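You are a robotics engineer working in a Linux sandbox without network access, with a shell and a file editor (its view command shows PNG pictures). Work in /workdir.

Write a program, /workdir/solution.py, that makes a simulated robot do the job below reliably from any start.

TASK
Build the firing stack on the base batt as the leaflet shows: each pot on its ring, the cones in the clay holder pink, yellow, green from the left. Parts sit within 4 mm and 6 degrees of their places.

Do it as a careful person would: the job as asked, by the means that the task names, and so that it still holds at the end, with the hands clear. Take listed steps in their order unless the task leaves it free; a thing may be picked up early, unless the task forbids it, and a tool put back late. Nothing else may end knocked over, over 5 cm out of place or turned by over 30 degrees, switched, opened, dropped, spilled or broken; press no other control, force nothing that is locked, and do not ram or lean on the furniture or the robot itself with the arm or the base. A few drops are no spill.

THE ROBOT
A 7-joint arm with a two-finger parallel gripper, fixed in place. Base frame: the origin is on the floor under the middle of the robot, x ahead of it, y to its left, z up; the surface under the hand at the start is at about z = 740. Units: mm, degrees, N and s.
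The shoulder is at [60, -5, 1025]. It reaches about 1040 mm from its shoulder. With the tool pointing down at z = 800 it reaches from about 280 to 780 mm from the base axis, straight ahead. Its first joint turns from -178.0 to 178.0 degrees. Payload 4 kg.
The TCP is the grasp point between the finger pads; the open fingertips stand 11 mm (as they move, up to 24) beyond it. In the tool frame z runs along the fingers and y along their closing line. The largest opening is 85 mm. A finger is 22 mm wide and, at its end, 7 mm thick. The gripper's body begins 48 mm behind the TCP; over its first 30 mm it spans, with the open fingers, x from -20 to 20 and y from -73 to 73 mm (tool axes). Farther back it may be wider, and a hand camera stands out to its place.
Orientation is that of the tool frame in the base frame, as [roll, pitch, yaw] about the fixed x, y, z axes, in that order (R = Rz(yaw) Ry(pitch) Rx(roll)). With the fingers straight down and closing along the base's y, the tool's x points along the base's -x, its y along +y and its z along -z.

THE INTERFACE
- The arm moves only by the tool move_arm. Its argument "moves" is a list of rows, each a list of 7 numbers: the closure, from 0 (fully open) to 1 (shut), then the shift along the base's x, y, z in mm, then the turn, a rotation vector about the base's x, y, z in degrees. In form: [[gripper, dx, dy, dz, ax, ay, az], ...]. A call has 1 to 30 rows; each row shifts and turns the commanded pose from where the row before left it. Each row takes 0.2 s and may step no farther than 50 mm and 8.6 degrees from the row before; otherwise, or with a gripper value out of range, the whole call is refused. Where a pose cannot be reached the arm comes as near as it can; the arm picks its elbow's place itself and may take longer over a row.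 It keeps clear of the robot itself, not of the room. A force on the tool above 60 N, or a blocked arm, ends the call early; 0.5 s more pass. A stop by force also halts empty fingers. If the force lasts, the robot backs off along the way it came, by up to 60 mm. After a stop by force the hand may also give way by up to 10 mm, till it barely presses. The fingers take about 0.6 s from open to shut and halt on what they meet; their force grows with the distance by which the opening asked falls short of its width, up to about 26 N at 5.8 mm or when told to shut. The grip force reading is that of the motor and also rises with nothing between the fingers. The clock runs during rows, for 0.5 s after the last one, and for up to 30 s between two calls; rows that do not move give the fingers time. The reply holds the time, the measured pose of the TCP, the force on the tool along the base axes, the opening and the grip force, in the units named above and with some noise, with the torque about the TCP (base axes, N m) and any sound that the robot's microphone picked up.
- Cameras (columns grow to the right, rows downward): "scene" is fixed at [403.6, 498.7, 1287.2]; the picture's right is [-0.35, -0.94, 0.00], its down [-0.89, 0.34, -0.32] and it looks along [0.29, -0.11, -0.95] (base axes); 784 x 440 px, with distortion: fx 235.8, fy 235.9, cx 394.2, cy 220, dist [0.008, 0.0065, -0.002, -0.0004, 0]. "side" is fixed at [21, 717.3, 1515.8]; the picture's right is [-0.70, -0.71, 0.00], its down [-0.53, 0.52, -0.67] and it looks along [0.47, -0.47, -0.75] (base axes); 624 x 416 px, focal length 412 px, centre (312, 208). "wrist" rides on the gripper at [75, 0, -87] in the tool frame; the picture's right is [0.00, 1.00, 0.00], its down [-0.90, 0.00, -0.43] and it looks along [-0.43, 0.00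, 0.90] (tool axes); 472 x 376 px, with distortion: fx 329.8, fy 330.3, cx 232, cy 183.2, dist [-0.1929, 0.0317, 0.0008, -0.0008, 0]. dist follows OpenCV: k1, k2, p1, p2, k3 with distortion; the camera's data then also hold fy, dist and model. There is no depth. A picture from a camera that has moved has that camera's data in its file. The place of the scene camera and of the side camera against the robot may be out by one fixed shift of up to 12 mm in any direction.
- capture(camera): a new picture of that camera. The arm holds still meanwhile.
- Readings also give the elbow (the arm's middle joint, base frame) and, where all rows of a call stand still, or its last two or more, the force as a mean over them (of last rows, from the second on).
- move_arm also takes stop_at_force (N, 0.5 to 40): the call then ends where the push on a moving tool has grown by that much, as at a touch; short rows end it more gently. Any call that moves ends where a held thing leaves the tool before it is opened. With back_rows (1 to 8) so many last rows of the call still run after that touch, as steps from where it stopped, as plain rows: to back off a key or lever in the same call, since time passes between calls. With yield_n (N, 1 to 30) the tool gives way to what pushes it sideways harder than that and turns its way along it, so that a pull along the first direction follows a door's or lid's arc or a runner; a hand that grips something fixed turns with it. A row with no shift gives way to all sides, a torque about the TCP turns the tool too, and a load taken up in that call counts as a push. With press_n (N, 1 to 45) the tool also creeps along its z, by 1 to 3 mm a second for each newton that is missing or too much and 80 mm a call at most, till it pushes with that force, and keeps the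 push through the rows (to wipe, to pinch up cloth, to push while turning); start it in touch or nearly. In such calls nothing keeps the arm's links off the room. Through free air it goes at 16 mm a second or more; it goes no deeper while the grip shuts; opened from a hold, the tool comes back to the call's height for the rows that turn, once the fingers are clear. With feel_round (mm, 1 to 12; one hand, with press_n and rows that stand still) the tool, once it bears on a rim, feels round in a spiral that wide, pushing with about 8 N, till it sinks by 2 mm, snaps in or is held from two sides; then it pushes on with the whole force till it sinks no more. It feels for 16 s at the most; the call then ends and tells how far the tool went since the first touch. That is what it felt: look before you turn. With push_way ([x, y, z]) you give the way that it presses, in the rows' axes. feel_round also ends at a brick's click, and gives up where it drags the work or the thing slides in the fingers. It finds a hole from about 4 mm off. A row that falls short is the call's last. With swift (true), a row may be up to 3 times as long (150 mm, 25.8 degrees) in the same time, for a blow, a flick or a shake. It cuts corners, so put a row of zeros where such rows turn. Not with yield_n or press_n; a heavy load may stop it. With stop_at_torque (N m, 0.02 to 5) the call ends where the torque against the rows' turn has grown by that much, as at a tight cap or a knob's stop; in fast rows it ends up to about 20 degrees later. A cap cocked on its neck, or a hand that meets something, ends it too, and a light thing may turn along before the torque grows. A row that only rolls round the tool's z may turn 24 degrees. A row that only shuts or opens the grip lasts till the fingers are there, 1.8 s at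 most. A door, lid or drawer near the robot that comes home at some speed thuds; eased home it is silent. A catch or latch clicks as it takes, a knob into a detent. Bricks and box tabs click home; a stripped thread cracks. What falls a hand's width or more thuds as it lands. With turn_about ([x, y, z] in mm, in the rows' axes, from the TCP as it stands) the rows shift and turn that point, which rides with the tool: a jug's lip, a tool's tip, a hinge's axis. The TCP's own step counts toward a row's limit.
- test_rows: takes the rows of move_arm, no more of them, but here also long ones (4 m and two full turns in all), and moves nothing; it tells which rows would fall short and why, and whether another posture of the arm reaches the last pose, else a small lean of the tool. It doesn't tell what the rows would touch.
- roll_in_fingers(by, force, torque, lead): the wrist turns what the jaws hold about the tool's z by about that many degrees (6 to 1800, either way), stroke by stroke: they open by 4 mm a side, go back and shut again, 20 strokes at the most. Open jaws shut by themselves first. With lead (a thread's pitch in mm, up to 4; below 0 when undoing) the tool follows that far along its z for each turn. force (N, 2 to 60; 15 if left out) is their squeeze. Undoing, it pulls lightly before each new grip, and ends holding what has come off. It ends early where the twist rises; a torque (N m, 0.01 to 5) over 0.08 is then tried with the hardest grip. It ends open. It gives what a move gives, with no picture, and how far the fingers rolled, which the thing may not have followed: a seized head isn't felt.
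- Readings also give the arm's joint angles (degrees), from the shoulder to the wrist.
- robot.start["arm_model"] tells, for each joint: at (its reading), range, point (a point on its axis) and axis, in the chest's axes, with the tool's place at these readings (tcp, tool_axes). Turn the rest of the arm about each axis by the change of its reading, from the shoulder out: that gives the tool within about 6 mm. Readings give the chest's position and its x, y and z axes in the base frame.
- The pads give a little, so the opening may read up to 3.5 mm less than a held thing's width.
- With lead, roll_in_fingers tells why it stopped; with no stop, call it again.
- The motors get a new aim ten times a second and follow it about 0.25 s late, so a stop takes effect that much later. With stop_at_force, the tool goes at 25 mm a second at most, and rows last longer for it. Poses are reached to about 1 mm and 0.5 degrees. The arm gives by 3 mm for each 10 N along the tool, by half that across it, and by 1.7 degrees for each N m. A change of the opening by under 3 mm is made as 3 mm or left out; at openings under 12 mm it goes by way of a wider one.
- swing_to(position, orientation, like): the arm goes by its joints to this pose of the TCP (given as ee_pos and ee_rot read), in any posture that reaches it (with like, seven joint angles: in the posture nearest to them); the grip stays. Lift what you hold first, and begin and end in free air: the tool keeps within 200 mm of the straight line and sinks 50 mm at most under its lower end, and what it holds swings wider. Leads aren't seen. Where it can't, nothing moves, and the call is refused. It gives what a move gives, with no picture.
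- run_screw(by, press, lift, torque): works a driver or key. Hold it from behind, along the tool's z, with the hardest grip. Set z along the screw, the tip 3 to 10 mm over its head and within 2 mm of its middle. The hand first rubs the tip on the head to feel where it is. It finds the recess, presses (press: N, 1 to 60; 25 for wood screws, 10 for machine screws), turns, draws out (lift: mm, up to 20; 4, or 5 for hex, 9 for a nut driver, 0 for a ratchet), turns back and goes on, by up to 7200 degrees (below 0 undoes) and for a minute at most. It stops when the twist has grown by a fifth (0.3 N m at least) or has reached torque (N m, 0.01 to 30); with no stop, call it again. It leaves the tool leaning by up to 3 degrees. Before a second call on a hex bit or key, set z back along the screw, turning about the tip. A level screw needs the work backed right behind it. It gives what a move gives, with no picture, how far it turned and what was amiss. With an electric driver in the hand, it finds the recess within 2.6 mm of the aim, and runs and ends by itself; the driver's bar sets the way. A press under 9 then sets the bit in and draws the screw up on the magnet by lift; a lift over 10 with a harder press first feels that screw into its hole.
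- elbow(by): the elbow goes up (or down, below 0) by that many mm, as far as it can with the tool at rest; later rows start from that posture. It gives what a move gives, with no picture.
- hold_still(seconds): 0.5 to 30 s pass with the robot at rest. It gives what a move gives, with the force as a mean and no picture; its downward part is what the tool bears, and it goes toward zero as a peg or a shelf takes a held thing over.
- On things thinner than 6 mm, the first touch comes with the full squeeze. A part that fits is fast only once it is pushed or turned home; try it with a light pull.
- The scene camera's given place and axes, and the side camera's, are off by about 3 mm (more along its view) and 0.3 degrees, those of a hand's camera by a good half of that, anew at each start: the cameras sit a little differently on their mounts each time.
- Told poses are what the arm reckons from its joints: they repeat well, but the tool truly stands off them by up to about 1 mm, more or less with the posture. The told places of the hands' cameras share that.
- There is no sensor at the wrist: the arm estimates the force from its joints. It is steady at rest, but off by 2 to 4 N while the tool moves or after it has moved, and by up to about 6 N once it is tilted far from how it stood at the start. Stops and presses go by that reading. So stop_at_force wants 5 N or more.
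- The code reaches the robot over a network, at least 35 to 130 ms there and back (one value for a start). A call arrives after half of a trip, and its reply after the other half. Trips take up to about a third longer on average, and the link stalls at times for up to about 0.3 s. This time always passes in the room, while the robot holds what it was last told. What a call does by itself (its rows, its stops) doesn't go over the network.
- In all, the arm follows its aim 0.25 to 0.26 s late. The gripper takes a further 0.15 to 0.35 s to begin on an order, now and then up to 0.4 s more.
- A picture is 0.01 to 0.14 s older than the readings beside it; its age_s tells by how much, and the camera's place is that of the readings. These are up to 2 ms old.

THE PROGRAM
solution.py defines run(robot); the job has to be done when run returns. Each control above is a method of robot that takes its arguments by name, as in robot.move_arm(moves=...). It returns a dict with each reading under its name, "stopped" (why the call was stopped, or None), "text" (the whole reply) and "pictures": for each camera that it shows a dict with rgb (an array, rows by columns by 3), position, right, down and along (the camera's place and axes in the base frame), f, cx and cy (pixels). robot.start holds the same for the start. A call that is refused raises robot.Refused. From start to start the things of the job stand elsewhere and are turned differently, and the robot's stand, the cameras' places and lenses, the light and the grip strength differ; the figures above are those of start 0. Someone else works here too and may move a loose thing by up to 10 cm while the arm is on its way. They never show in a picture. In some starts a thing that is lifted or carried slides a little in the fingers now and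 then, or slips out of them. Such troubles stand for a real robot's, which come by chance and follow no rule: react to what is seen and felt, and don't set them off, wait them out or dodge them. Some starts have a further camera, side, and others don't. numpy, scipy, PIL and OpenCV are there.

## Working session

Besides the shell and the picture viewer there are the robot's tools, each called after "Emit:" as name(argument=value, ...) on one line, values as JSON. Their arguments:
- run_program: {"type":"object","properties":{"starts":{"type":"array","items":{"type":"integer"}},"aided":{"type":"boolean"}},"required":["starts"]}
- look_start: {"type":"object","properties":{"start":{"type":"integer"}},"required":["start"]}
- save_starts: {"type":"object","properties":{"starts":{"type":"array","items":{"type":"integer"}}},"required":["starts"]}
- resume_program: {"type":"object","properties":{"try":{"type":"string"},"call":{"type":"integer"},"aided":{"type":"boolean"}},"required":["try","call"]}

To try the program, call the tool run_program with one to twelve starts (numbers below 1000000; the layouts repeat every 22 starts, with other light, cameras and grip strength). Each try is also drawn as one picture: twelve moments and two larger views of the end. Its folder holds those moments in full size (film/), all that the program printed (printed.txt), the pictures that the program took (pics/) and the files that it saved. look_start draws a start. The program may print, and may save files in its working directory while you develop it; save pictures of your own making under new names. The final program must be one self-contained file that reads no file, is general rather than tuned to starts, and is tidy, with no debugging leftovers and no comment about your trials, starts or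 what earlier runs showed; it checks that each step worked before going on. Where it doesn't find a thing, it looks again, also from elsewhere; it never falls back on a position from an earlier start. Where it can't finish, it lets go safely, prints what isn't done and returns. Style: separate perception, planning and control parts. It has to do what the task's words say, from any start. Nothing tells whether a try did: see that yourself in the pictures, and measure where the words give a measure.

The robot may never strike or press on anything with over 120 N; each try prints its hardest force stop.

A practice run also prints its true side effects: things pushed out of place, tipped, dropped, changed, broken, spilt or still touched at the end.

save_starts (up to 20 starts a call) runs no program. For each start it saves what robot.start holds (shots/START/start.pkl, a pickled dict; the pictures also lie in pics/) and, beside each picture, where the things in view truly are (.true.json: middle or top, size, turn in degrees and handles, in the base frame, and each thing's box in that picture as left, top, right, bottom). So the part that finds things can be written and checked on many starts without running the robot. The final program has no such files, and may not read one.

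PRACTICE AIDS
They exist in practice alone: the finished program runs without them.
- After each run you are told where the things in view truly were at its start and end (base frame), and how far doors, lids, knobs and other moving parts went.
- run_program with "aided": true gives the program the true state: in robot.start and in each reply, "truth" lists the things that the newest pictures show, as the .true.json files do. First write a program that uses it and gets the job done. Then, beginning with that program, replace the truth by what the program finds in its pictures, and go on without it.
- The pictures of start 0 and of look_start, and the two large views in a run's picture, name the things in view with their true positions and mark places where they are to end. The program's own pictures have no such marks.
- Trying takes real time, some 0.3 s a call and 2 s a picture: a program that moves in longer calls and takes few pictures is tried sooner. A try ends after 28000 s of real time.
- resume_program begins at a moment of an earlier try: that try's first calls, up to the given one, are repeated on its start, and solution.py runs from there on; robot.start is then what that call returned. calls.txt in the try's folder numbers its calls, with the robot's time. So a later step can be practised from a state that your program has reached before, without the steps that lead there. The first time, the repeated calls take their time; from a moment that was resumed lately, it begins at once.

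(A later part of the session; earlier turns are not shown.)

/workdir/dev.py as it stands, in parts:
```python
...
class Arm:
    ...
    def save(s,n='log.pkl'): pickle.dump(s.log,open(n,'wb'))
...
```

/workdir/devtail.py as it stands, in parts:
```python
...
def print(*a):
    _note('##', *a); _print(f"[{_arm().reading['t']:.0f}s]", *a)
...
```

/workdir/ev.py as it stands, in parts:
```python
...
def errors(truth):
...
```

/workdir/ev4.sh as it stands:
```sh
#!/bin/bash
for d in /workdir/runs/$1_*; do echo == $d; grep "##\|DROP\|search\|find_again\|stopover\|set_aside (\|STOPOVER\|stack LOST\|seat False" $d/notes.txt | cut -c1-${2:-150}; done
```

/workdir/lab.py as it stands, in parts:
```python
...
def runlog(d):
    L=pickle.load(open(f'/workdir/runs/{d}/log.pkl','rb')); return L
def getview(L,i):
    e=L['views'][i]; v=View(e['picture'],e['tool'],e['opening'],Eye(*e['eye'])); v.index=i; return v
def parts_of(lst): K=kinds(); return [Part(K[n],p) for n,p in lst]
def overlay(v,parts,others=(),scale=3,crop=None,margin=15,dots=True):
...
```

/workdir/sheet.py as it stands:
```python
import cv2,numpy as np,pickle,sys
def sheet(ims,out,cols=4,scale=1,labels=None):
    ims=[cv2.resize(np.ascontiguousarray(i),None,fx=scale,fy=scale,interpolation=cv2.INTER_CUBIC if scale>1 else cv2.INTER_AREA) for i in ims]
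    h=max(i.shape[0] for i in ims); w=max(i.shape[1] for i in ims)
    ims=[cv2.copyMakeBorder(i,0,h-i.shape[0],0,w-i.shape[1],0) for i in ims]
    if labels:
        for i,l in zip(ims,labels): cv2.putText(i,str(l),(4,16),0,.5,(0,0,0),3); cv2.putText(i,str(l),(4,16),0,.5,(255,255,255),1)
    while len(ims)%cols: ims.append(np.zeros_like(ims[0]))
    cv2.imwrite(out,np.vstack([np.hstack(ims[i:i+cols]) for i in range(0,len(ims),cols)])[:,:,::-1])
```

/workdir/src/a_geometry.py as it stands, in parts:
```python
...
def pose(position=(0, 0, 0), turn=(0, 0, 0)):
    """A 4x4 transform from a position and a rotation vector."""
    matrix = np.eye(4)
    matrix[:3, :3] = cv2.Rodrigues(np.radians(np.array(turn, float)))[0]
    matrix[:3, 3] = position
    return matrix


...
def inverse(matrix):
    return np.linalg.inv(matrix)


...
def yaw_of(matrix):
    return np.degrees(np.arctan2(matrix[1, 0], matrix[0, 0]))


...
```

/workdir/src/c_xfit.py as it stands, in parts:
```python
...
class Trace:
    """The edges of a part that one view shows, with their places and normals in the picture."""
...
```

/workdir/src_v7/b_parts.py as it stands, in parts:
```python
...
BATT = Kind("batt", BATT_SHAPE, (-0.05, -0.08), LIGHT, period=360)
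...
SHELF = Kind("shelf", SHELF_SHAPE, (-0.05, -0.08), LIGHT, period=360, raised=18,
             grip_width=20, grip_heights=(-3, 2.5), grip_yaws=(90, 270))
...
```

Emit:
run_program(starts=[99000,99002,99004,99005,99007,99008,99009,99011,99012,99014,99016,99018], aided=true)

```text
start 99000: the program ran to its end; ended at 603 s after 384 calls; force stops 0; side effects: none; picture: runs/040_start99000/film.png
truly, at the start (base frame, mm): base batt middle [454.0, 137.0, 752.0], turned -179.0 degrees; tall kiln prop middle [385.0, 250.0, 787.0], turned 96.0 degrees; tall kiln prop middle [399.0, 419.0, 787.0], turned 133.0 degrees; tall kiln prop middle [331.0, 327.0, 787.0], turned 175.0 degrees; short kiln prop middle [683.0, 128.0, 773.0], turned -43.0 degrees; short kiln prop middle [369.0, -25.0, 773.0], turned -177.0 degrees; short kiln prop middle [297.0, -84.0, 773.0], turned -41.0 degrees; slotted shelf middle [534.0, 516.0, 762.0], turned -86.0 degrees; slotted shelf middle [565.0, -55.0, 762.0], turned -90.0 degrees; cone holder middle [598.0, 121.0, 747.0], turned -87.0 degrees; firing cone middle [654.0, 77.0, 769.0], turned -97.0 degrees; firing cone middle [565.0, 361.0, 769.0], turned -67.0 degrees; firing cone middle [706.0, 244.0, 769.0], turned 117.0 degrees; salt jar middle [451.0, 286.0, 761.0], turned -160.0 degrees; salt jar lid middle [326.0, 456.0, 753.0], turned -148.0 degrees; bud vase middle [406.0, -101.0, 773.0], turned 12.0 degrees
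truly, at the end (base frame, mm): base batt middle [455.0, 137.0, 752.0], turned -179.0 degrees; tall kiln prop middle [455.0, 79.0, 803.0], turned 66.0 degrees; tall kiln prop middle [536.0, 195.0, 803.0], turned 104.0 degrees; tall kiln prop middle [371.0, 192.0, 803.0], turned 161.0 degrees; short kiln prop middle [537.0, 195.0, 875.0], turned -27.0 degrees; short kiln prop middle [371.0, 193.0, 875.0], turned -146.0 degrees; short kiln prop middle [456.0, 79.0, 875.0], turned -41.0 degrees; slotted shelf middle [454.0, 138.0, 896.0], turned -179.0 degrees; slotted shelf middle [455.0, 138.0, 838.0], turned -179.0 degrees; cone holder middle [454.0, 186.0, 763.0], turned -179.0 degrees; firing cone middle [486.0, 192.0, 790.0], turned -59.0 degrees; firing cone middle [456.0, 191.0, 790.0], turned -59.0 degrees; firing cone middle [425.0, 186.0, 790.0], turned -179.0 degrees; salt jar middle [520.0, 113.0, 777.0], turned 170.0 degrees; salt jar lid middle [520.0, 113.0, 804.0], turned 168.0 degrees; bud vase middle [389.0, 112.0, 789.0], turned 41.0 degrees
[584s] Setback: the top shelf does not sit right.
[603s] The stack is built.

start 99002: the program ran to its end; ended at 529 s after 355 calls; force stops 0; side effects: none; picture: runs/040_start99002/film.png
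truly, at the start (base frame, mm): base batt middle [555.0, -309.0, 752.0], turned -142.0 degrees; tall kiln prop middle [417.0, -272.0, 787.0], turned -147.0 degrees; tall kiln prop middle [662.0, -204.0, 787.0], turned -44.0 degrees; tall kiln prop middle [753.0, -13.0, 787.0], turned 98.0 degrees; short kiln prop middle [410.0, -416.0, 773.0], turned -77.0 degrees; short kiln prop middle [270.0, -442.0, 773.0], turned -31.0 degrees; short kiln prop middle [491.0, -192.0, 773.0], turned -121.0 degrees; slotted shelf middle [856.0, -134.0, 762.0], turned -139.0 degrees; slotted shelf middle [467.0, -561.0, 762.0], turned -140.0 degrees; cone holder middle [647.0, -496.0, 747.0], turned -40.0 degrees; firing cone middle [755.0, -428.0, 769.0], turned 25.0 degrees; firing cone middle [725.0, -259.0, 769.0], turned 147.0 degrees; firing cone middle [803.0, -363.0, 769.0], turned -121.0 degrees; salt jar middle [624.0, -113.0, 761.0], turned -132.0 degrees; salt jar lid middle [685.0, -58.0, 753.0], turned 65.0 degrees; bud vase middle [285.0, -610.0, 773.0], turned -134.0 degrees
truly, at the end (base frame, mm): base batt middle [555.0, -309.0, 752.0], turned -142.0 degrees; tall kiln prop middle [590.0, -355.0, 803.0], turned -140.0 degrees; tall kiln prop middle [455.0, -315.0, 803.0], turned -67.0 degrees; tall kiln prop middle [586.0, -212.0, 803.0], turned 76.0 degrees; short kiln prop middle [591.0, -354.0, 875.0], turned -54.0 degrees; short kiln prop middle [586.0, -213.0, 875.0], turned 7.0 degrees; short kiln prop middle [455.0, -315.0, 875.0], turned -142.0 degrees; slotted shelf middle [556.0, -309.0, 896.0], turned -142.0 degrees; slotted shelf middle [555.0, -309.0, 838.0], turned -142.0 degrees; cone holder middle [525.0, -270.0, 763.0], turned -142.0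 degrees; firing cone middle [544.0, -249.0, 790.0], turned 97.0 degrees; firing cone middle [524.0, -270.0, 790.0], turned -142.0 degrees; firing cone middle [500.0, -283.0, 790.0], turned -22.0 degrees; salt jar middle [622.0, -288.0, 777.0], turned -154.0 degrees; salt jar lid middle [622.0, -288.0, 804.0], turned 43.0 degrees; bud vase middle [517.0, -368.0, 789.0], turned -96.0 degrees
[529s] The stack is built.

start 99004: the program ran to its end; ended at 534 s after 355 calls; force stops 0; side effects: none; picture: runs/040_start99004/film.png
truly, at the start (base frame, mm): base batt middle [459.0, 276.0, 752.0], turned -45.0 degrees; tall kiln prop middle [526.0, 109.0, 787.0], turned 139.0 degrees; tall kiln prop middle [121.0, 528.0, 787.0], turned -86.0 degrees; tall kiln prop middle [221.0, 312.0, 787.0], turned -62.0 degrees; short kiln prop middle [576.0, -17.0, 773.0], turned 14.0 degrees; short kiln prop middle [526.0, 40.0, 773.0], turned 96.0 degrees; short kiln prop middle [693.0, -82.0, 773.0], turned 111.0 degrees; slotted shelf middle [350.0, 496.0, 762.0], turned -46.0 degrees; slotted shelf middle [732.0, 148.0, 762.0], turned -46.0 degrees; cone holder middle [656.0, 300.0, 747.0], turned -98.0 degrees; firing cone middle [616.0, 378.0, 769.0], turned -171.0 degrees; firing cone middle [524.0, 504.0, 769.0], turned -70.0 degrees; firing cone middle [524.0, 386.0, 769.0], turned -43.0 degrees; salt jar middle [184.0, 390.0, 761.0], turned -119.0 degrees; salt jar lid middle [100.0, 457.0, 753.0], turned -51.0 degrees; bud vase middle [827.0, -41.0, 773.0], turned -95.0 degrees
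truly, at the end (base frame, mm): base batt middle [459.0, 276.0, 752.0], turned -45.0 degrees; tall kiln prop middle [361.0, 295.0, 803.0], turned 169.0 degrees; tall kiln prop middle [499.0, 317.0, 803.0], turned -131.0 degrees; tall kiln prop middle [477.0, 177.0, 803.0], turned -107.0 degrees; short kiln prop middle [477.0, 177.0, 875.0], turned 44.0 degrees; short kiln prop middle [500.0, 317.0, 875.0], turned 126.0 degrees; short kiln prop middle [360.0, 295.0, 875.0], turned 156.0 degrees; slotted shelf middle [460.0, 277.0, 896.0], turned -45.0 degrees; slotted shelf middle [459.0, 277.0, 838.0], turned -45.0 degrees; cone holder middle [426.0, 242.0, 763.0], turned -45.0 degrees; firing cone middle [403.0, 258.0, 790.0], turned -165.0 degrees; firing cone middle [425.0, 241.0, 790.0], turned -45.0 degrees; firing cone middle [447.0, 220.0, 790.0], turned -46.0 degrees; salt jar middle [430.0, 341.0, 777.0], turned -149.0 degrees; salt jar lid middle [430.0, 341.0, 804.0], turned -96.0 degrees; bud vase middle [522.0, 246.0, 789.0], turned -65.0 degrees
[534s] The stack is built.

start 99005: the program ran to its end; ended at 593 s after 376 calls; force stops 0; side effects: none; picture: runs/040_start99005/film.png
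truly, at the start (base frame, mm): base batt middle [286.0, -527.0, 752.0], turned -178.0 degrees; tall kiln prop middle [370.0, -748.0, 787.0], turned 138.0 degrees; tall kiln prop middle [270.0, -409.0, 787.0], turned 151.0 degrees; tall kiln prop middle [601.0, -463.0, 787.0], turned -137.0 degrees; short kiln prop middle [197.0, -408.0, 773.0], turned -93.0 degrees; short kiln prop middle [-14.0, -346.0, 773.0], turned -167.0 degrees; short kiln prop middle [38.0, -408.0, 773.0], turned -107.0 degrees; slotted shelf middle [603.0, -615.0, 762.0], turned -158.0 degrees; slotted shelf middle [41.0, -622.0, 762.0], turned 179.0 degrees; cone holder middle [209.0, -696.0, 747.0], turned -148.0 degrees; firing cone middle [315.0, -648.0, 769.0], turned 180.0 degrees; firing cone middle [446.0, -720.0, 769.0], turned -112.0 degrees; firing cone middle [355.0, -648.0, 769.0], turned 180.0 degrees; salt jar middle [731.0, -378.0, 761.0], turned -94.0 degrees; salt jar lid middle [675.0, -453.0, 753.0], turned -174.0 degrees; bud vase middle [132.0, -424.0, 773.0], turned -26.0 degrees
truly, at the end (base frame, mm): base batt middle [286.0, -527.0, 752.0], turned -178.0 degrees; tall kiln prop middle [367.0, -467.0, 803.0], turned 169.0 degrees; tall kiln prop middle [201.0, -474.0, 803.0], turned 139.0 degrees; tall kiln prop middle [289.0, -585.0, 803.0], turned -164.0 degrees; short kiln prop middle [367.0, -468.0, 875.0], turned -76.0 degrees; short kiln prop middle [289.0, -586.0, 875.0], turned -134.0 degrees; short kiln prop middle [201.0, -475.0, 875.0], turned -90.0 degrees; slotted shelf middle [287.0, -528.0, 896.0], turned -177.0 degrees; slotted shelf middle [287.0, -528.0, 838.0], turned -178.0 degrees; cone holder middle [285.0, -479.0, 763.0], turned -178.0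 degrees; firing cone middle [315.0, -478.0, 790.0], turned -177.0 degrees; firing cone middle [285.0, -479.0, 790.0], turned -178.0 degrees; firing cone middle [257.0, -476.0, 790.0], turned -57.0 degrees; salt jar middle [353.0, -549.0, 777.0], turned -119.0 degrees; salt jar lid middle [353.0, -549.0, 804.0], turned 169.0 degrees; bud vase middle [221.0, -554.0, 789.0], turned -24.0 degrees
[231s] Setback: the lid has moved.
[593s] The stack is built.

start 99007: the program ran to its end; ended at 540 s after 358 calls; force stops 0; side effects: none; picture: runs/040_start99007/film.png
truly, at the start (base frame, mm): base batt middle [487.0, -182.0, 752.0], turned -131.0 degrees; tall kiln prop middle [599.0, -65.0, 787.0], turned 49.0 degrees; tall kiln prop middle [509.0, 88.0, 787.0], turned -119.0 degrees; tall kiln prop middle [650.0, 242.0, 787.0], turned 37.0 degrees; short kiln prop middle [319.0, -241.0, 773.0], turned 23.0 degrees; short kiln prop middle [86.0, -387.0, 773.0], turned 11.0 degrees; short kiln prop middle [209.0, -304.0, 773.0], turned 15.0 degrees; slotted shelf middle [798.0, -26.0, 762.0], turned -122.0 degrees; slotted shelf middle [396.0, -435.0, 762.0], turned -143.0 degrees; cone holder middle [545.0, -348.0, 747.0], turned 149.0 degrees; firing cone middle [639.0, -212.0, 769.0], turned -140.0 degrees; firing cone middle [608.0, -306.0, 769.0], turned 156.0 degrees; firing cone middle [689.0, -276.0, 769.0], turned -77.0 degrees; salt jar middle [771.0, 186.0, 761.0], turned -127.0 degrees; salt jar lid middle [697.0, 77.0, 753.0], turned 127.0 degrees; bud vase middle [265.0, -369.0, 773.0], turned -107.0 degrees
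truly, at the end (base frame, mm): base batt middle [487.0, -182.0, 752.0], turned -131.0 degrees; tall kiln prop middle [499.0, -82.0, 803.0], turned 53.0 degrees; tall kiln prop middle [531.0, -220.0, 803.0], turned -160.0 degrees; tall kiln prop middle [390.0, -207.0, 803.0], turned -19.0 degrees; short kiln prop middle [531.0, -221.0, 875.0], turned 41.0 degrees; short kiln prop middle [500.0, -82.0, 875.0], turned 89.0 degrees; short kiln prop middle [390.0, -206.0, 875.0], turned 49.0 degrees; slotted shelf middle [489.0, -183.0, 896.0], turned -132.0 degrees; slotted shelf middle [488.0, -182.0, 838.0], turned -131.0 degrees; cone holder middle [451.0, -149.0, 763.0], turned -131.0 degrees; firing cone middle [471.0, -127.0, 790.0], turned -132.0 degrees; firing cone middle [446.0, -148.0, 790.0], turned 109.0 degrees; firing cone middle [430.0, -167.0, 790.0], turned -11.0 degrees; salt jar middle [549.0, -148.0, 777.0], turned -156.0 degrees; salt jar lid middle [549.0, -148.0, 804.0], turned 101.0 degrees; bud vase middle [462.0, -247.0, 789.0], turned -73.0 degrees
[540s] The stack is built.

start 99008: the program ran to its end; ended at 603 s after 378 calls; force stops 0; side effects: none; picture: runs/040_start99008/film.png
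truly, at the start (base frame, mm): base batt middle [479.0, -242.0, 752.0], turned -138.0 degrees; tall kiln prop middle [814.0, 105.0, 787.0], turned -153.0 degrees; tall kiln prop middle [426.0, -86.0, 787.0], turned -92.0 degrees; tall kiln prop middle [554.0, 14.0, 787.0], turned 51.0 degrees; short kiln prop middle [391.0, -138.0, 773.0], turned 83.0 degrees; short kiln prop middle [368.0, -329.0, 773.0], turned 134.0 degrees; short kiln prop middle [332.0, -190.0, 773.0], turned -47.0 degrees; slotted shelf middle [774.0, -86.0, 762.0], turned -134.0 degrees; slotted shelf middle [413.0, -511.0, 762.0], turned -124.0 degrees; cone holder middle [584.0, -411.0, 747.0], turned 64.0 degrees; firing cone middle [525.0, -357.0, 769.0], turned -26.0 degrees; firing cone middle [715.0, -218.0, 769.0], turned -112.0 degrees; firing cone middle [801.0, -218.0, 769.0], turned -43.0 degrees; salt jar middle [684.0, 66.0, 761.0], turned -174.0 degrees; salt jar lid middle [489.0, -33.0, 753.0], turned 30.0 degrees; bud vase middle [197.0, -430.0, 773.0], turned 84.0 degrees
truly, at the end (base frame, mm): base batt middle [479.0, -242.0, 752.0], turned -138.0 degrees; tall kiln prop middle [503.0, -144.0, 803.0], turned -171.0 degrees; tall kiln prop middle [518.0, -285.0, 803.0], turned -110.0 degrees; tall kiln prop middle [379.0, -255.0, 803.0], turned 18.0 degrees; short kiln prop middle [379.0, -254.0, 875.0], turned 70.0 degrees; short kiln prop middle [503.0, -144.0, 875.0], turned 161.0 degrees; short kiln prop middle [518.0, -286.0, 875.0], turned -50.0 degrees; slotted shelf middle [480.0, -242.0, 896.0], turned -138.0 degrees; slotted shelf middle [480.0, -242.0, 838.0], turned -138.0 degrees; cone holder middle [447.0, -206.0, 763.0], turned -138.0 degrees;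 firing cone middle [468.0, -181.0, 790.0], turned -18.0 degrees; firing cone middle [446.0, -206.0, 790.0], turned -138.0 degrees; firing cone middle [425.0, -226.0, 790.0], turned -139.0 degrees; salt jar middle [545.0, -216.0, 777.0], turned 162.0 degrees; salt jar lid middle [545.0, -216.0, 804.0], turned 12.0 degrees; bud vase middle [445.0, -304.0, 789.0], turned 112.0 degrees
[449s] Setback: the short prop slipped out of the fingers.
[603s] The stack is built.

start 99009: the program ran to its end; ended at 577 s after 359 calls; force stops 0; side effects: none; picture: runs/040_start99009/film.png
truly, at the start (base frame, mm): base batt middle [262.0, -516.0, 752.0], turned -172.0 degrees; tall kiln prop middle [149.0, -390.0, 787.0], turned 153.0 degrees; tall kiln prop middle [547.0, -412.0, 787.0], turned -63.0 degrees; tall kiln prop middle [509.0, -354.0, 787.0], turned -71.0 degrees; short kiln prop middle [32.0, -389.0, 773.0], turned 149.0 degrees; short kiln prop middle [99.0, -442.0, 773.0], turned -62.0 degrees; short kiln prop middle [44.0, -484.0, 773.0], turned -178.0 degrees; slotted shelf middle [526.0, -587.0, 762.0], turned 159.0 degrees; slotted shelf middle [-5.0, -615.0, 762.0], turned 180.0 degrees; cone holder middle [137.0, -715.0, 747.0], turned 21.0 degrees; firing cone middle [262.0, -735.0, 769.0], turned -142.0 degrees; firing cone middle [453.0, -732.0, 769.0], turned 63.0 degrees; firing cone middle [286.0, -668.0, 769.0], turned -167.0 degrees; salt jar middle [617.0, -410.0, 761.0], turned -100.0 degrees; salt jar lid middle [214.0, -376.0, 753.0], turned -14.0 degrees; bud vase middle [-172.0, -421.0, 773.0], turned -86.0 degrees
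truly, at the end (base frame, mm): base batt middle [262.0, -516.0, 752.0], turned -172.0 degrees; tall kiln prop middle [269.0, -574.0, 803.0], turned 161.0 degrees; tall kiln prop middle [337.0, -449.0, 803.0], turned -86.0 degrees; tall kiln prop middle [173.0, -471.0, 803.0], turned -109.0 degrees; short kiln prop middle [336.0, -449.0, 875.0], turned -174.0 degrees; short kiln prop middle [270.0, -574.0, 875.0], turned -55.0 degrees; short kiln prop middle [172.0, -471.0, 875.0], turned -155.0 degrees; slotted shelf middle [262.0, -517.0, 896.0], turned -172.0 degrees; slotted shelf middle [262.0, -517.0, 838.0], turned -173.0 degrees; cone holder middle [255.0, -468.0, 763.0], turned -173.0 degrees; firing cone middle [285.0, -463.0, 790.0], turned -172.0 degrees; firing cone middle [255.0, -467.0, 790.0], turned -174.0 degrees; firing cone middle [227.0, -467.0, 790.0], turned -52.0 degrees; salt jar middle [330.0, -532.0, 777.0], turned -123.0 degrees; salt jar lid middle [330.0, -532.0, 804.0], turned -6.0 degrees; bud vase middle [199.0, -548.0, 789.0], turned -49.0 degrees
[576s] The stack is built.

start 99011: the program ran to its end; ended at 537 s after 356 calls; force stops 0; side effects: none; picture: runs/040_start99011/film.png
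truly, at the start (base frame, mm): base batt middle [473.0, -8.0, 752.0], turned -1.0 degrees; tall kiln prop middle [365.0, 302.0, 787.0], turned 161.0 degrees; tall kiln prop middle [547.0, 400.0, 787.0], turned -34.0 degrees; tall kiln prop middle [358.0, 152.0, 787.0], turned -119.0 degrees; short kiln prop middle [493.0, -122.0, 773.0], turned 112.0 degrees; short kiln prop middle [369.0, -189.0, 773.0], turned -168.0 degrees; short kiln prop middle [524.0, -191.0, 773.0], turned 27.0 degrees; slotted shelf middle [625.0, 216.0, 762.0], turned -89.0 degrees; slotted shelf middle [633.0, -342.0, 762.0], turned -91.0 degrees; cone holder middle [663.0, -132.0, 747.0], turned -109.0 degrees; firing cone middle [732.0, -69.0, 769.0], turned 86.0 degrees; firing cone middle [734.0, -10.0, 769.0], turned 142.0 degrees; firing cone middle [734.0, 102.0, 769.0], turned 9.0 degrees; salt jar middle [460.0, 293.0, 761.0], turned -151.0 degrees; salt jar lid middle [412.0, 418.0, 753.0], turned -19.0 degrees; bud vase middle [448.0, -438.0, 773.0], turned 131.0 degrees
truly, at the end (base frame, mm): base batt middle [473.0, -8.0, 752.0], turned -1.0 degrees; tall kiln prop middle [555.0, -66.0, 803.0], turned 115.0 degrees; tall kiln prop middle [390.0, -63.0, 803.0], turned -80.0 degrees; tall kiln prop middle [474.0, 50.0, 803.0], turned -135.0 degrees; short kiln prop middle [390.0, -64.0, 875.0], turned 111.0 degrees; short kiln prop middle [475.0, 50.0, 875.0], turned -124.0 degrees; short kiln prop middle [556.0, -66.0, 875.0], turned 41.0 degrees; slotted shelf middle [474.0, -9.0, 896.0], turned 0.0 degrees; slotted shelf middle [473.0, -7.0, 838.0], turned -1.0 degrees; cone holder middle [473.0, -57.0, 763.0], turned -1.0 degrees; firing cone middle [441.0, -61.0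, 790.0], turned 119.0 degrees; firing cone middle [471.0, -62.0, 790.0], turned 120.0 degrees; firing cone middle [501.0, -62.0, 790.0], turned 120.0 degrees; salt jar middle [408.0, 17.0, 777.0], turned 178.0 degrees; salt jar lid middle [408.0, 17.0, 804.0], turned -65.0 degrees; bud vase middle [540.0, 15.0, 789.0], turned 175.0 degrees
[537s] The stack is built.

start 99012: the program ran to its end; ended at 556 s after 357 calls; force stops 0; side effects: none; picture: runs/040_start99012/film.png
truly, at the start (base frame, mm): base batt middle [469.0, 84.0, 752.0], turned -98.0 degrees; tall kiln prop middle [705.0, 103.0, 787.0], turned -2.0 degrees; tall kiln prop middle [383.0, 430.0, 787.0], turned -17.0 degrees; tall kiln prop middle [333.0, 434.0, 787.0], turned -30.0 degrees; short kiln prop middle [436.0, -283.0, 773.0], turned 86.0 degrees; short kiln prop middle [402.0, -60.0, 773.0], turned 26.0 degrees; short kiln prop middle [377.0, -287.0, 773.0], turned -30.0 degrees; slotted shelf middle [590.0, 359.0, 762.0], turned -87.0 degrees; slotted shelf middle [611.0, -188.0, 762.0], turned -96.0 degrees; cone holder middle [652.0, 30.0, 747.0], turned 162.0 degrees; firing cone middle [649.0, 142.0, 769.0], turned 95.0 degrees; firing cone middle [711.0, 193.0, 769.0], turned 99.0 degrees; firing cone middle [725.0, 145.0, 769.0], turned 8.0 degrees; salt jar middle [453.0, 297.0, 761.0], turned 74.0 degrees; salt jar lid middle [336.0, 137.0, 753.0], turned 1.0 degrees; bud vase middle [313.0, -297.0, 773.0], turned 170.0 degrees
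truly, at the end (base frame, mm): base batt middle [469.0, 84.0, 752.0], turned -98.0 degrees; tall kiln prop middle [424.0, 173.0, 803.0], turned 20.0 degrees; tall kiln prop middle [526.0, 76.0, 803.0], turned -55.0 degrees; tall kiln prop middle [400.0, 10.0, 803.0], turned -83.0 degrees; short kiln prop middle [425.0, 174.0, 875.0], turned 153.0 degrees; short kiln prop middle [527.0, 76.0, 875.0], turned 48.0 degrees; short kiln prop middle [401.0, 10.0, 875.0], turned 8.0 degrees; slotted shelf middle [469.0, 84.0, 896.0], turned -99.0 degrees; slotted shelf middle [470.0, 84.0, 838.0], turned -98.0 degrees; cone holder middle [420.0, 91.0, 763.0], turned -98.0 degrees; firing cone middle [420.0, 119.0, 790.0], turned 142.0 degrees; firing cone middle [416.0, 89.0, 790.0], turned 142.0 degrees; firing cone middle [416.0, 61.0, 790.0], turned -98.0 degrees; salt jar middle [502.0, 146.0, 777.0], turned 50.0 degrees; salt jar lid middle [502.0, 146.0, 804.0], turned -7.0 degrees; bud vase middle [483.0, 16.0, 789.0], turned -138.0 degrees
[556s] The stack is built.

start 99014: the program ran to its end; ended at 535 s after 355 calls; force stops 0; side effects: none; picture: runs/040_start99014/film.png
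truly, at the start (base frame, mm): base batt middle [223.0, -474.0, 752.0], turned -179.0 degrees; tall kiln prop middle [661.0, -319.0, 787.0], turned 13.0 degrees; tall kiln prop middle [488.0, -433.0, 787.0], turned 29.0 degrees; tall kiln prop middle [709.0, -478.0, 787.0], turned 122.0 degrees; short kiln prop middle [60.0, -329.0, 773.0], turned 112.0 degrees; short kiln prop middle [-35.0, -345.0, 773.0], turned 64.0 degrees; short kiln prop middle [-162.0, -555.0, 773.0], turned 120.0 degrees; slotted shelf middle [503.0, -573.0, 762.0], turned -175.0 degrees; slotted shelf middle [-5.0, -565.0, 762.0], turned 180.0 degrees; cone holder middle [175.0, -677.0, 747.0], turned -177.0 degrees; firing cone middle [163.0, -618.0, 769.0], turned -157.0 degrees; firing cone middle [296.0, -659.0, 769.0], turned 85.0 degrees; firing cone middle [346.0, -691.0, 769.0], turned 12.0 degrees; salt jar middle [686.0, -556.0, 761.0], turned 163.0 degrees; salt jar lid middle [265.0, -326.0, 753.0], turned 107.0 degrees; bud vase middle [-6.0, -412.0, 773.0], turned 120.0 degrees
truly, at the end (base frame, mm): base batt middle [223.0, -474.0, 752.0], turned -179.0 degrees; tall kiln prop middle [224.0, -532.0, 803.0], turned -33.0 degrees; tall kiln prop middle [140.0, -419.0, 803.0], turned -15.0 degrees; tall kiln prop middle [305.0, -416.0, 803.0], turned 138.0 degrees; short kiln prop middle [224.0, -532.0, 875.0], turned 129.0 degrees; short kiln prop middle [139.0, -420.0, 875.0], turned 96.0 degrees; short kiln prop middle [305.0, -417.0, 875.0], turned 162.0 degrees; slotted shelf middle [223.0, -476.0, 896.0], turned -179.0 degrees; slotted shelf middle [223.0, -474.0, 838.0], turned -179.0 degrees; cone holder middle [222.0, -425.0, 763.0], turned -179.0 degrees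; firing cone middle [252.0, -425.0, 790.0], turned -179.0 degrees; firing cone middle [222.0, -426.0, 790.0], turned -178.0 degrees; firing cone middle [194.0, -422.0, 790.0], turned -59.0 degrees; salt jar middle [290.0, -497.0, 777.0], turned -165.0 degrees; salt jar lid middle [290.0, -497.0, 804.0], turned 94.0 degrees; bud vase middle [157.0, -499.0, 789.0], turned 136.0 degrees
[535s] The stack is built.

start 99016: the program ran to its end; ended at 594 s after 389 calls; force stops 0; side effects: none; picture: runs/040_start99016/film.png
truly, at the start (base frame, mm): base batt middle [585.0, -143.0, 752.0], turned -138.0 degrees; tall kiln prop middle [735.0, 88.0, 787.0], turned -57.0 degrees; tall kiln prop middle [518.0, 5.0, 787.0], turned 78.0 degrees; tall kiln prop middle [636.0, 102.0, 787.0], turned 33.0 degrees; short kiln prop middle [208.0, -411.0, 773.0], turned 85.0 degrees; short kiln prop middle [624.0, -293.0, 773.0], turned -62.0 degrees; short kiln prop middle [209.0, -301.0, 773.0], turned 61.0 degrees; slotted shelf middle [840.0, -55.0, 762.0], turned -131.0 degrees; slotted shelf middle [455.0, -395.0, 762.0], turned -141.0 degrees; cone holder middle [601.0, -404.0, 747.0], turned -153.0 degrees; firing cone middle [749.0, -315.0, 769.0], turned 33.0 degrees; firing cone middle [724.0, -345.0, 769.0], turned -132.0 degrees; firing cone middle [688.0, -301.0, 769.0], turned 104.0 degrees; salt jar middle [730.0, 197.0, 761.0], turned -15.0 degrees; salt jar lid middle [902.0, 172.0, 753.0], turned 115.0 degrees; bud vase middle [249.0, -353.0, 773.0], turned 132.0 degrees
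truly, at the end (base frame, mm): base batt middle [585.0, -143.0, 752.0], turned -138.0 degrees; tall kiln prop middle [485.0, -157.0, 803.0], turned -90.0 degrees; tall kiln prop middle [624.0, -186.0, 803.0], turned 58.0 degrees; tall kiln prop middle [608.0, -46.0, 803.0], turned 15.0 degrees; short kiln prop middle [609.0, -46.0, 875.0], turned 157.0 degrees; short kiln prop middle [485.0, -157.0, 875.0], turned -49.0 degrees; short kiln prop middle [625.0, -187.0, 875.0], turned 103.0 degrees; slotted shelf middle [586.0, -143.0, 838.0], turned -138.0 degrees; slotted shelf middle [585.0, -144.0, 896.0], turned -138.0 degrees; cone holder middle [552.0, -107.0, 763.0], turned -138.0 degrees; firing cone middle [570.0, -85.0, 790.0], turned 103.0 degrees; firing cone middle [550.0, -102.0, 790.0], turned -17.0 degrees; firing cone middle [530.0, -127.0, 790.0], turned -137.0 degrees; salt jar middle [649.0, -117.0, 777.0], turned -47.0 degrees; salt jar lid middle [649.0, -117.0, 804.0], turned 50.0 degrees; bud vase middle [552.0, -206.0, 789.0], turned 175.0 degrees
[236s] Setback: the lid has moved.
[594s] The stack is built.

start 99018: the program ran to its end; ended at 548 s after 359 calls; force stops 0; side effects: none; picture: runs/040_start99018/film.png
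truly, at the start (base frame, mm): base batt middle [258.0, -458.0, 752.0], turned 177.0 degrees; tall kiln prop middle [663.0, -477.0, 787.0], turned -172.0 degrees; tall kiln prop middle [361.0, -665.0, 787.0], turned 150.0 degrees; tall kiln prop middle [465.0, -309.0, 787.0], turned -109.0 degrees; short kiln prop middle [-8.0, -347.0, 773.0], turned 45.0 degrees; short kiln prop middle [-137.0, -368.0, 773.0], turned 143.0 degrees; short kiln prop middle [172.0, -344.0, 773.0], turned 31.0 degrees; slotted shelf middle [527.0, -557.0, 762.0], turned -177.0 degrees; slotted shelf middle [-1.0, -617.0, 762.0], turned 178.0 degrees; cone holder middle [169.0, -609.0, 747.0], turned -49.0 degrees; firing cone middle [286.0, -606.0, 769.0], turned -172.0 degrees; firing cone middle [365.0, -594.0, 769.0], turned -172.0 degrees; firing cone middle [255.0, -675.0, 769.0], turned -159.0 degrees; salt jar middle [699.0, -411.0, 761.0], turned -82.0 degrees; salt jar lid middle [484.0, -380.0, 753.0], turned -78.0 degrees; bud vase middle [-168.0, -620.0, 773.0], turned -96.0 degrees
truly, at the end (base frame, mm): base batt middle [258.0, -458.0, 752.0], turned 177.0 degrees; tall kiln prop middle [256.0, -517.0, 803.0], turned 171.0 degrees; tall kiln prop middle [344.0, -405.0, 803.0], turned 162.0 degrees; tall kiln prop middle [179.0, -397.0, 803.0], turned -142.0 degrees; short kiln prop middle [256.0, -517.0, 875.0], turned 73.0 degrees; short kiln prop middle [344.0, -406.0, 875.0], turned -159.0 degrees; short kiln prop middle [178.0, -398.0, 875.0], turned 28.0 degrees; slotted shelf middle [259.0, -459.0, 896.0], turned 177.0 degrees; slotted shelf middle [259.0, -459.0, 838.0], turned 177.0 degrees; cone holder middle [261.0, -410.0, 763.0], turned 177.0 degrees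; firing cone middle [291.0, -411.0, 790.0], turned 178.0 degrees; firing cone middle [263.0, -405.0, 790.0], turned -63.0 degrees; firing cone middle [234.0, -404.0, 790.0], turned -62.0 degrees; salt jar middle [323.0, -486.0, 777.0], turned -117.0 degrees; salt jar lid middle [324.0, -486.0, 804.0], turned -96.0 degrees; bud vase middle [191.0, -480.0, 789.0], turned -53.0 degrees
[548s] The stack is built.
```

```bash
cd /workdir; python3 ev.py 040; ./ev4.sh 040 | cut -c1-200 | head -60; tail -32 runs/040_start99000/notes.txt | cut -c1-170
```

```text
040_start99000 15 saltjar0[1.6 0.9 0. ] saltlid0[1.6 0.9 0. ] slottshel1[ 1. -1.  0.] yaw 0.0 tilt 0.0
040_start99002 15 tallprop0[-1.1 -0.4  0. ] budvase0[ 0.1 -1.1  0. ] slottshel1[-0.8  0.6  0. ] yaw 1.0 tilt 0.0
040_start99004 15 conehold0[0.7 1.8 0. ] firincone2[1.1 1.5 0. ] firincone0[0.7 1.3 0. ] yaw 1.0 tilt 0.0
040_start99005 15 shortprop1[0.1 2.1 0. ] firincone2[-0.4  1.7  0. ] firincone0[-0.6  1.6  0. ] yaw 1.0 tilt 0.0
040_start99007 15 slottshel1[-0.6  2.2  0. ] firincone0[-1.1  1.4  0. ] firincone2[-1.5  0.8  0. ] yaw 1.0 tilt 0.0
040_start99008 15 firincone2[-0.6  1.5  0. ] shortprop1[-0.7 -1.   0. ] conehold0[-0.3  1.   0. ] yaw 1.0 tilt 0.0
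040_start99009 15 saltjar0[1.1 1.1 0. ] saltlid0[1.1 1.1 0. ] budvase0[ 0.6 -1.3  0. ] yaw 2.0 tilt 0.0
040_start99011 15 slottshel1[ 1. -1.  0.] firincone1[ 1.3 -0.3  0. ] firincone0[1.3 0.1 0. ] yaw 1.0 tilt 0.0
040_start99012 15 budvase0[-0.8 -0.9  0. ] tallprop0[1.1 0.1 0. ] tallprop1[-0.1 -1.   0. ] yaw 1.0 tilt 0.0
040_start99014 15 slottshel1[0. 2. 0.] firincone1[0.2 1.5 0. ] shortprop1[0.  1.5 0. ] yaw 1.0 tilt 0.0
040_start99016 15 shortprop2[-0.3  1.5  0. ] saltjar0[ 1.2 -0.7  0. ] saltlid0[ 1.2 -0.7  0. ] yaw 1.0 tilt 0.0
040_start99018 15 tallprop2[-1.1  1.   0. ] shortprop2[-1.1  1.   0. ] slottshel1[-1.1  0.9  0. ] yaw 1.0 tilt 0.0
== /workdir/runs/040_start99000
 219.9 v60  search vase [('(443 -64 740)', 0), ('(424 -66 765)', 90), ('(455 -38 765)', 90)] [9s cpu]
 235.3 v62  find_again True vase (443.3 -64.4 740.4) tilt 0 [9s cpu]
 583.6 v159 ## Setback: the top shelf does not sit right.
 603.2 v164 ## The stack is built.
== /workdir/runs/040_start99002
 529.4 v150 ## The stack is built.
== /workdir/runs/040_start99004
 533.7 v151 ## The stack is built.
== /workdir/runs/040_start99005
 231.2 v61  ## Setback: the lid has moved.
 241.1 v64  search lid [('(729 -458 740)', 0)] 
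 248.3 v66  find_again True lid (728.0 -457.8 740.3) tilt 0 
 592.8 v160 ## The stack is built.
== /workdir/runs/040_start99007
 540.0 v153 ## The stack is built.
== /workdir/runs/040_start99008
 449.2 v122 ## Setback: the short prop slipped out of the fingers.
 458.7 v125 search short prop [('(364 -340 740)', 0), ('(577 -178 857)', 90), ('(359 -352 753)', 90)] [8s cpu]
 473.4 v127 find_again True short prop (363.7 -340.4 740.5) tilt 0 [9s cpu]
 602.7 v161 ## The stack is built.
== /workdir/runs/040_start99009
 576.5 v153 ## The stack is built.
== /workdir/runs/040_start99011
 536.6 v152 ## The stack is built.
== /workdir/runs/040_start99012
 555.8 v151 ## The stack is built.
== /workdir/runs/040_start99014
 534.8 v152 ## The stack is built.
== /workdir/runs/040_start99016
 236.4 v66  ## Setback: the lid has moved.
 246.1 v69  search lid [('(958 164 740)', 0)] 
 253.0 v71  find_again True lid (958.1 163.5 739.9) tilt 0 
 594.0 v166 ## The stack is built.
== /workdir/runs/040_start99018
 548.0 v153 ## The stack is built.
 555.6 v152   INSP True dish (-0.2 0.7 0.7)(0.6 0.5 -0.0)
 555.6 v152 inspect open 1 
 561.7 v153   track approach shelf ok s0.85 d (-0.5 0.4 0.3) (-0.0 0.1 0.0)
 565.6 v154   track take shelf ok s0.74 d (-0.2 -0.1 -0.2) (-0.0 0.1 0.0)
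 567.2 v155   track take shelf ok s0.72 d (-0.1 -0.0 -0.1) (-0.0 0.1 0.0)
 569.0 v155 take shelf w 20.0 cost 0.9 lean 0 polar (47 700 808 137) q (48 69 2 32 -2 79 -43) 
 574.0 v156   held shelf s0.71 d (-0.0 0.2 -0.4) (0.2 0.1 0.0) w 20.0
 574.0 v156   stack ok s0.70 d (-0.6 0.8 -0.4) (-0.0 0.0 -0.1)
 576.2 v157   held shelf s0.73 d (0.0 0.0 -0.0) (0.3 -0.1 -0.0) w 20.0
 576.2 v157   stack ok s0.51 d (0.1 1.0 0.0) (0.1 0.0 -0.2)
 580.5 v157   move STOP stopped in row 16: the force on the tool changed left (0.5 -0.4 -12.6) F (-0.9 -1.4 -2.7) w 20.0 
 580.5 v158   held shelf s0.75 d (-0.0 -0.1 0.0) (0.3 -0.1 0.0) w 20.0
 580.5 v158   stack ok s0.63 d (-0.1 0.2 0.0) (0.0 -0.0 0.1)
 580.5 v158 seat True 
 583.6 v159   stack ok s0.56 d (0.2 -1.9 0.1) (-0.0 0.0 0.2)
 583.6 v159   track build shelf ok s0.70 d (0.2 0.1 0.1) (-0.3 0.1 -0.0)
 583.6 v159 ## Setback: the top shelf does not sit right.
 592.3 v161   stack ok s0.65 d (0.5 0.0 0.2) (-0.0 -0.0 -0.1)
 592.3 v161   INSP True back short prop (0.3 0.2 0.1)(-0.0 0.1 0.0)
 592.3 v161   INSP True right short prop (0.1 0.4 0.1)(0.1 -0.0 0.0)
 592.3 v161   INSP True left short prop (0.9 0.1 -0.1)(0.0 -0.2 0.0)
 592.3 v161   INSP True bowl (-0.2 -0.3 0.3)(0.0 -0.3 0.0)
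 592.3 v161   INSP True cup (0.8 0.3 0.1)(0.0 -0.1 0.0)
 592.3 v161   INSP True dish (-0.1 0.2 0.7)(0.0 -0.0 0.0)
 592.3 v161 inspect open 1 
 595.2 v162   track approach shelf ok s0.70 d (0.2 -0.5 -0.1) (-0.0 0.0 -0.0)
 595.2 v162 build top shelf (0.7 -1.6 0.3)(-0.4 -0.2 -0.2) 
 603.2 v164   stack ok s0.72 d (0.1 -0.1 0.5) (-0.1 -0.0 -0.0)
 603.2 v164   track inspect shelf ok s0.82 d (0.0 -0.1 0.1) (-0.1 -0.1 -0.0)
 603.2 v164   INSP True top shelf (0.5 -2.0 0.4)(-0.2 -0.1 -0.2)
 603.2 v164 inspect open 0 
 603.2 v164 ## The stack is built.
```

```bash
cd /workdir; cat > t64.py <<'E'
from lab import *
from PIL import Image
L=runlog(sys.argv[1]); ims=[]
for i in map(int,sys.argv[2:]):
    v=getview(L,i); P=parts_of(L['views'][i+1]['parts']); B=[p for p in P if p.kind is BATT][0]
    tr=[t for t in L['tracks'] if t['view']==i and t['kind']=='shelf']
    sh=max([p for p in P if p.kind is SHELF],key=lambda p:p.pose[2,3]); sh.pose=tr[0]['after']
    st=[p for p in P if np.linalg.norm((p.middle-B.middle)[:2])<115]
    ims.append(overlay(v,st,P,scale=1.6,crop='all'))
    print(i,[(p.kind.name,len(Trace(v,p,P))) for p in st if len(Trace(v,p,P))>10])
Image.fromarray(np.vstack([np.hstack(ims[:2]),np.hstack(ims[2:])])).save('v/a.png')
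E
python3 t64.py 040_start99000 156 157 158 159
```

```text
156 [('batt', 146), ('shelf', 148), ('shelf', 366), ('short prop', 31)]
157 [('batt', 146), ('shelf', 152), ('shelf', 367), ('cone holder', 23), ('short prop', 25), ('pink cone', 28), ('green cone', 21)]
158 [('batt', 146), ('shelf', 154), ('shelf', 367), ('cone holder', 52), ('short prop', 27), ('pink cone', 37), ('green cone', 27)]
159 [('batt', 88), ('shelf', 104), ('shelf', 466), ('cone holder', 81), ('short prop', 21), ('short prop', 19), ('short prop', 21), ('pink cone', 27), ('green cone', 19)]
```

View /workdir/v/a.png

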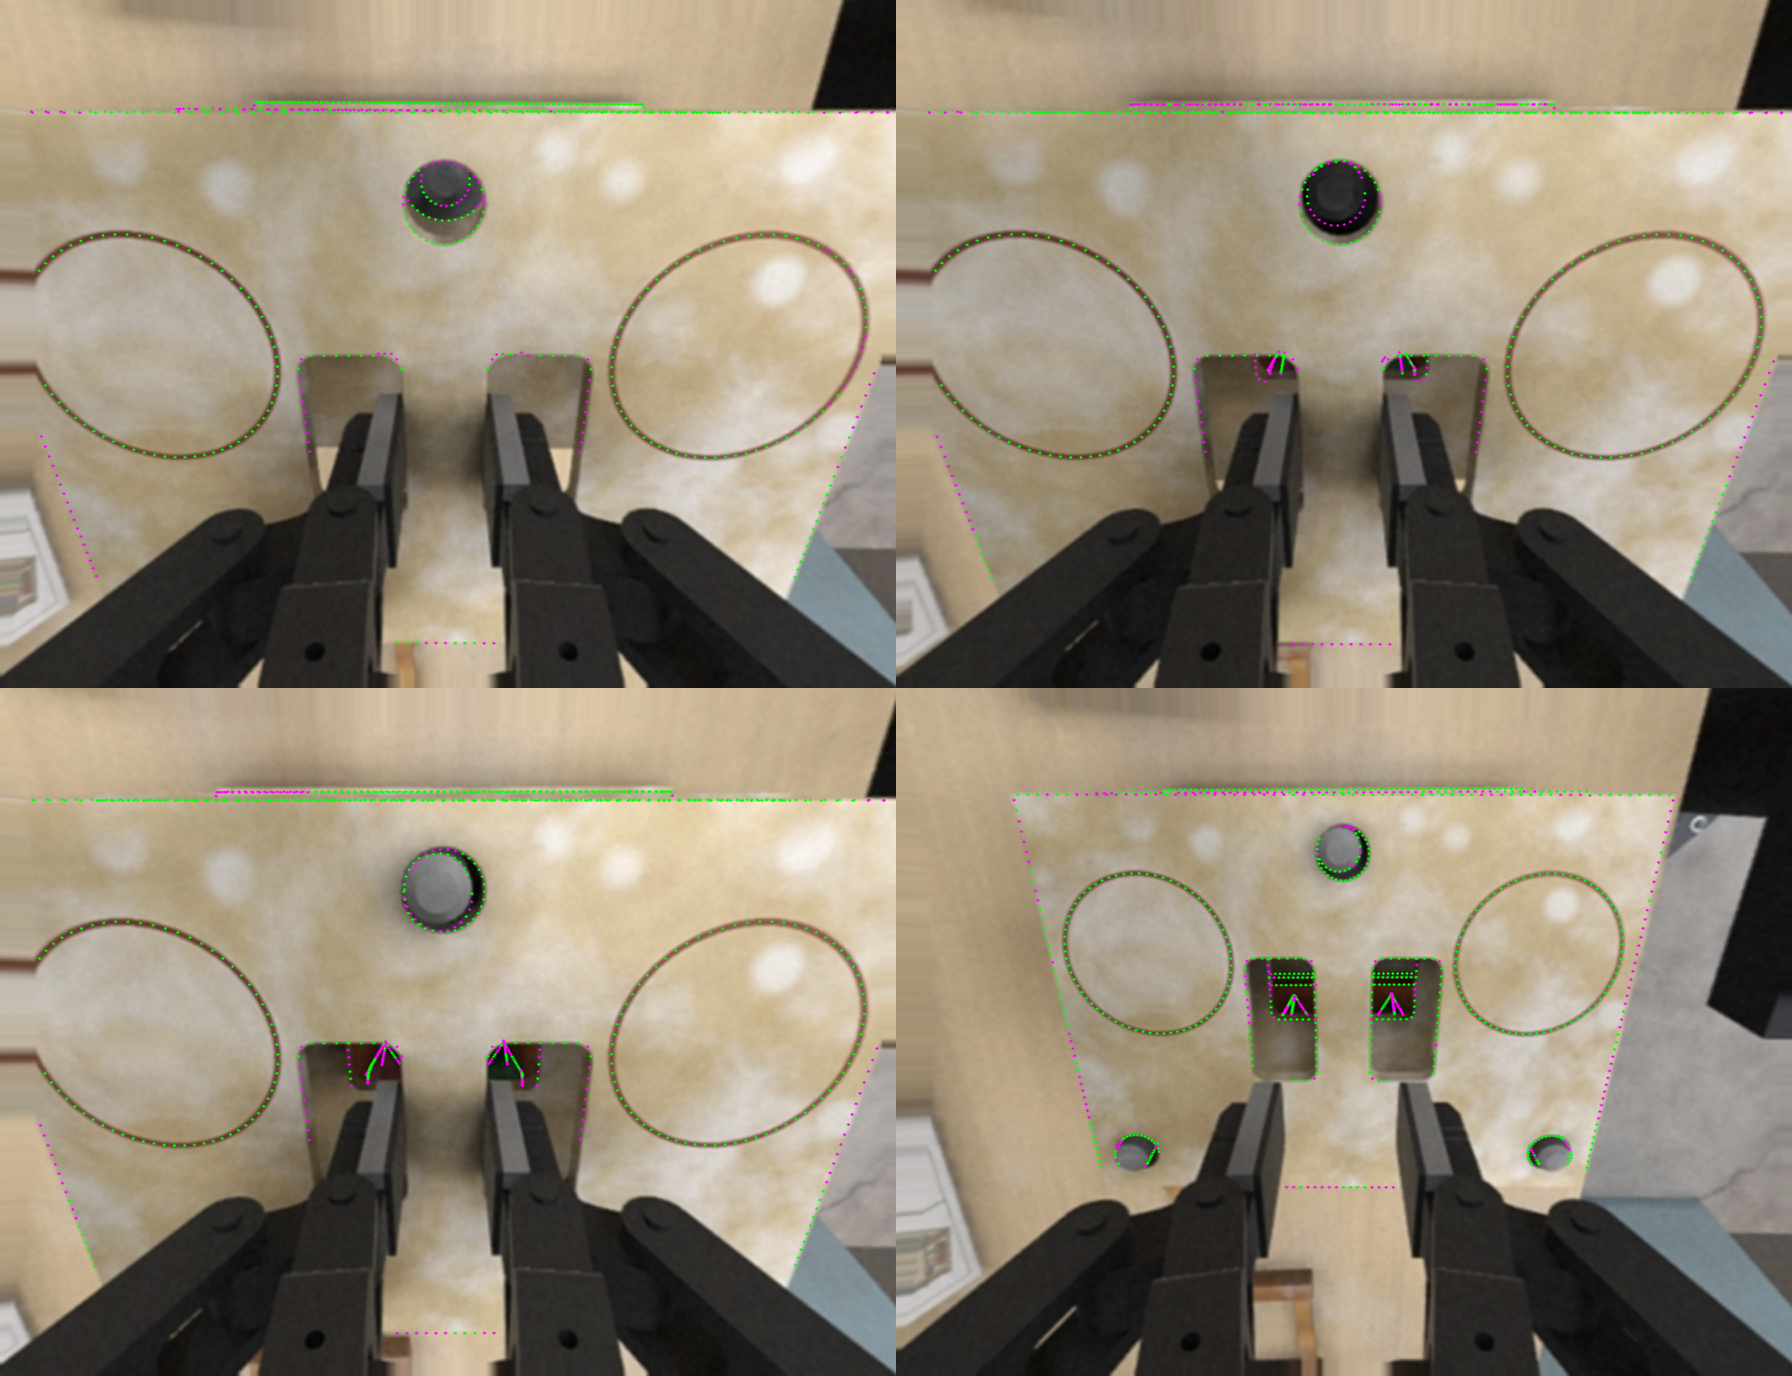

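```bash
cd /workdir; cat > t65.py <<'E'
from ev import *
rows=[]
for d in sorted(glob.glob('runs/03[0-9]_*')+glob.glob('runs/04[0-9]_*')):
    try: L=runlog(d[5:])
    except Exception: continue
    tr=[v['truth'] for v in L['views'] if v['truth']]
    if not tr: continue
    e=errors(tr[-1])
    T=[t for t in L['tracks'] if t['kind']=='shelf' and t['by'] in('sight','build')]
    seqs=[];cur=[]
    for t in T:
        cur.append(t)
        if t['by']=='build': seqs.append(cur); cur=[]
    if len(seqs)!=2 or 'slottshel1' not in e or 'slottshel0' not in e: continue
    for k,s in enumerate(seqs):
        if len(s)>6 or np.linalg.norm(e[f'slottshel{k}'][:3])>5: continue
        batt=lambda i:[p for n,p in L['views'][min(i,len(L['views'])-1)]['parts'] if n=='batt'][0]
        held=s[-2]['after']; rel=s[-1]['after']
        def off(B,S): E=inverse(B)@S; return [E[0,3],E[1,3],yaw_of(E)]
        last=L['views'][-1]
        rows.append([k,*e[f'slottshel{k}'][[0,1,3]],*off(batt(s[0]['view']),held),*off(batt(s[1]['view']),held),*off(batt(s[-1]['view']),held),*off(batt(s[-1]['view']+1),rel)])
R=np.array(rows); np.save('v/R.npy',R)
for k in (0,1):
    r=R[R[:,0]==k]; print('shelf',k,len(r),'true mean',r[:,1:4].mean(0),'sd',r[:,1:4].std(0),'max',np.linalg.norm(r[:,1:3],axis=1).max())
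    for n,c in (('inspect',4),('held1',7),('heldlast',10),('release',13)):
        D=r[:,1:4]-r[:,c:c+3]; print('  ',n,'est mean',r[:,c:c+3].mean(0),'err mean',D.mean(0),'sd',D.std(0),'rms xy',np.sqrt((D[:,:2]**2).sum(1).mean()).round(2),'max',np.linalg.norm(D[:,:2],axis=1).max().round(2))
E
time python3 t65.py
```

```text
shelf 0 76 true mean [-0.29  0.59 -0.09] sd [0.45 0.61 0.29] max 2.2360679774997867
   inspect est mean [-0.07  0.22 -0.03] err mean [-0.22  0.37 -0.06] sd [0.48 0.55 0.31] rms xy 0.85 max 2.03
   held1 est mean [-0.08  0.2  -0.  ] err mean [-0.21  0.39 -0.09] sd [0.46 0.61 0.34] rms xy 0.89 max 2.01
   heldlast est mean [-0.07  0.15  0.  ] err mean [-0.22  0.44 -0.1 ] sd [0.44 0.64 0.32] rms xy 0.92 max 2.09
   release est mean [-0.24  0.21 -0.01] err mean [-0.04  0.38 -0.09] sd [0.43 0.79 0.35] rms xy 0.98 max 2.78
shelf 1 76 true mean [-0.2  0.9  0. ] sd [0.66 0.91 0.51] max 3.162277660168374
   inspect est mean [-0.03  0.03 -0.02] err mean [-0.17  0.87  0.02] sd [0.64 0.87 0.45] rms xy 1.4 max 2.69
   held1 est mean [-0.06  0.23 -0.  ] err mean [-0.14  0.67  0.  ] sd [0.63 0.75 0.47] rms xy 1.19 max 2.58
   heldlast est mean [-0.1   0.34 -0.03] err mean [-0.1   0.56  0.03] sd [0.61 0.95 0.53] rms xy 1.26 max 2.58
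   release est mean [-0.29  0.49 -0.08] err mean [0.09 0.4  0.08] sd [0.58 0.85 0.53] rms xy 1.11 max 2.14
real	0m6.885s
user	0m3.460s
sys	0m3.152s
```

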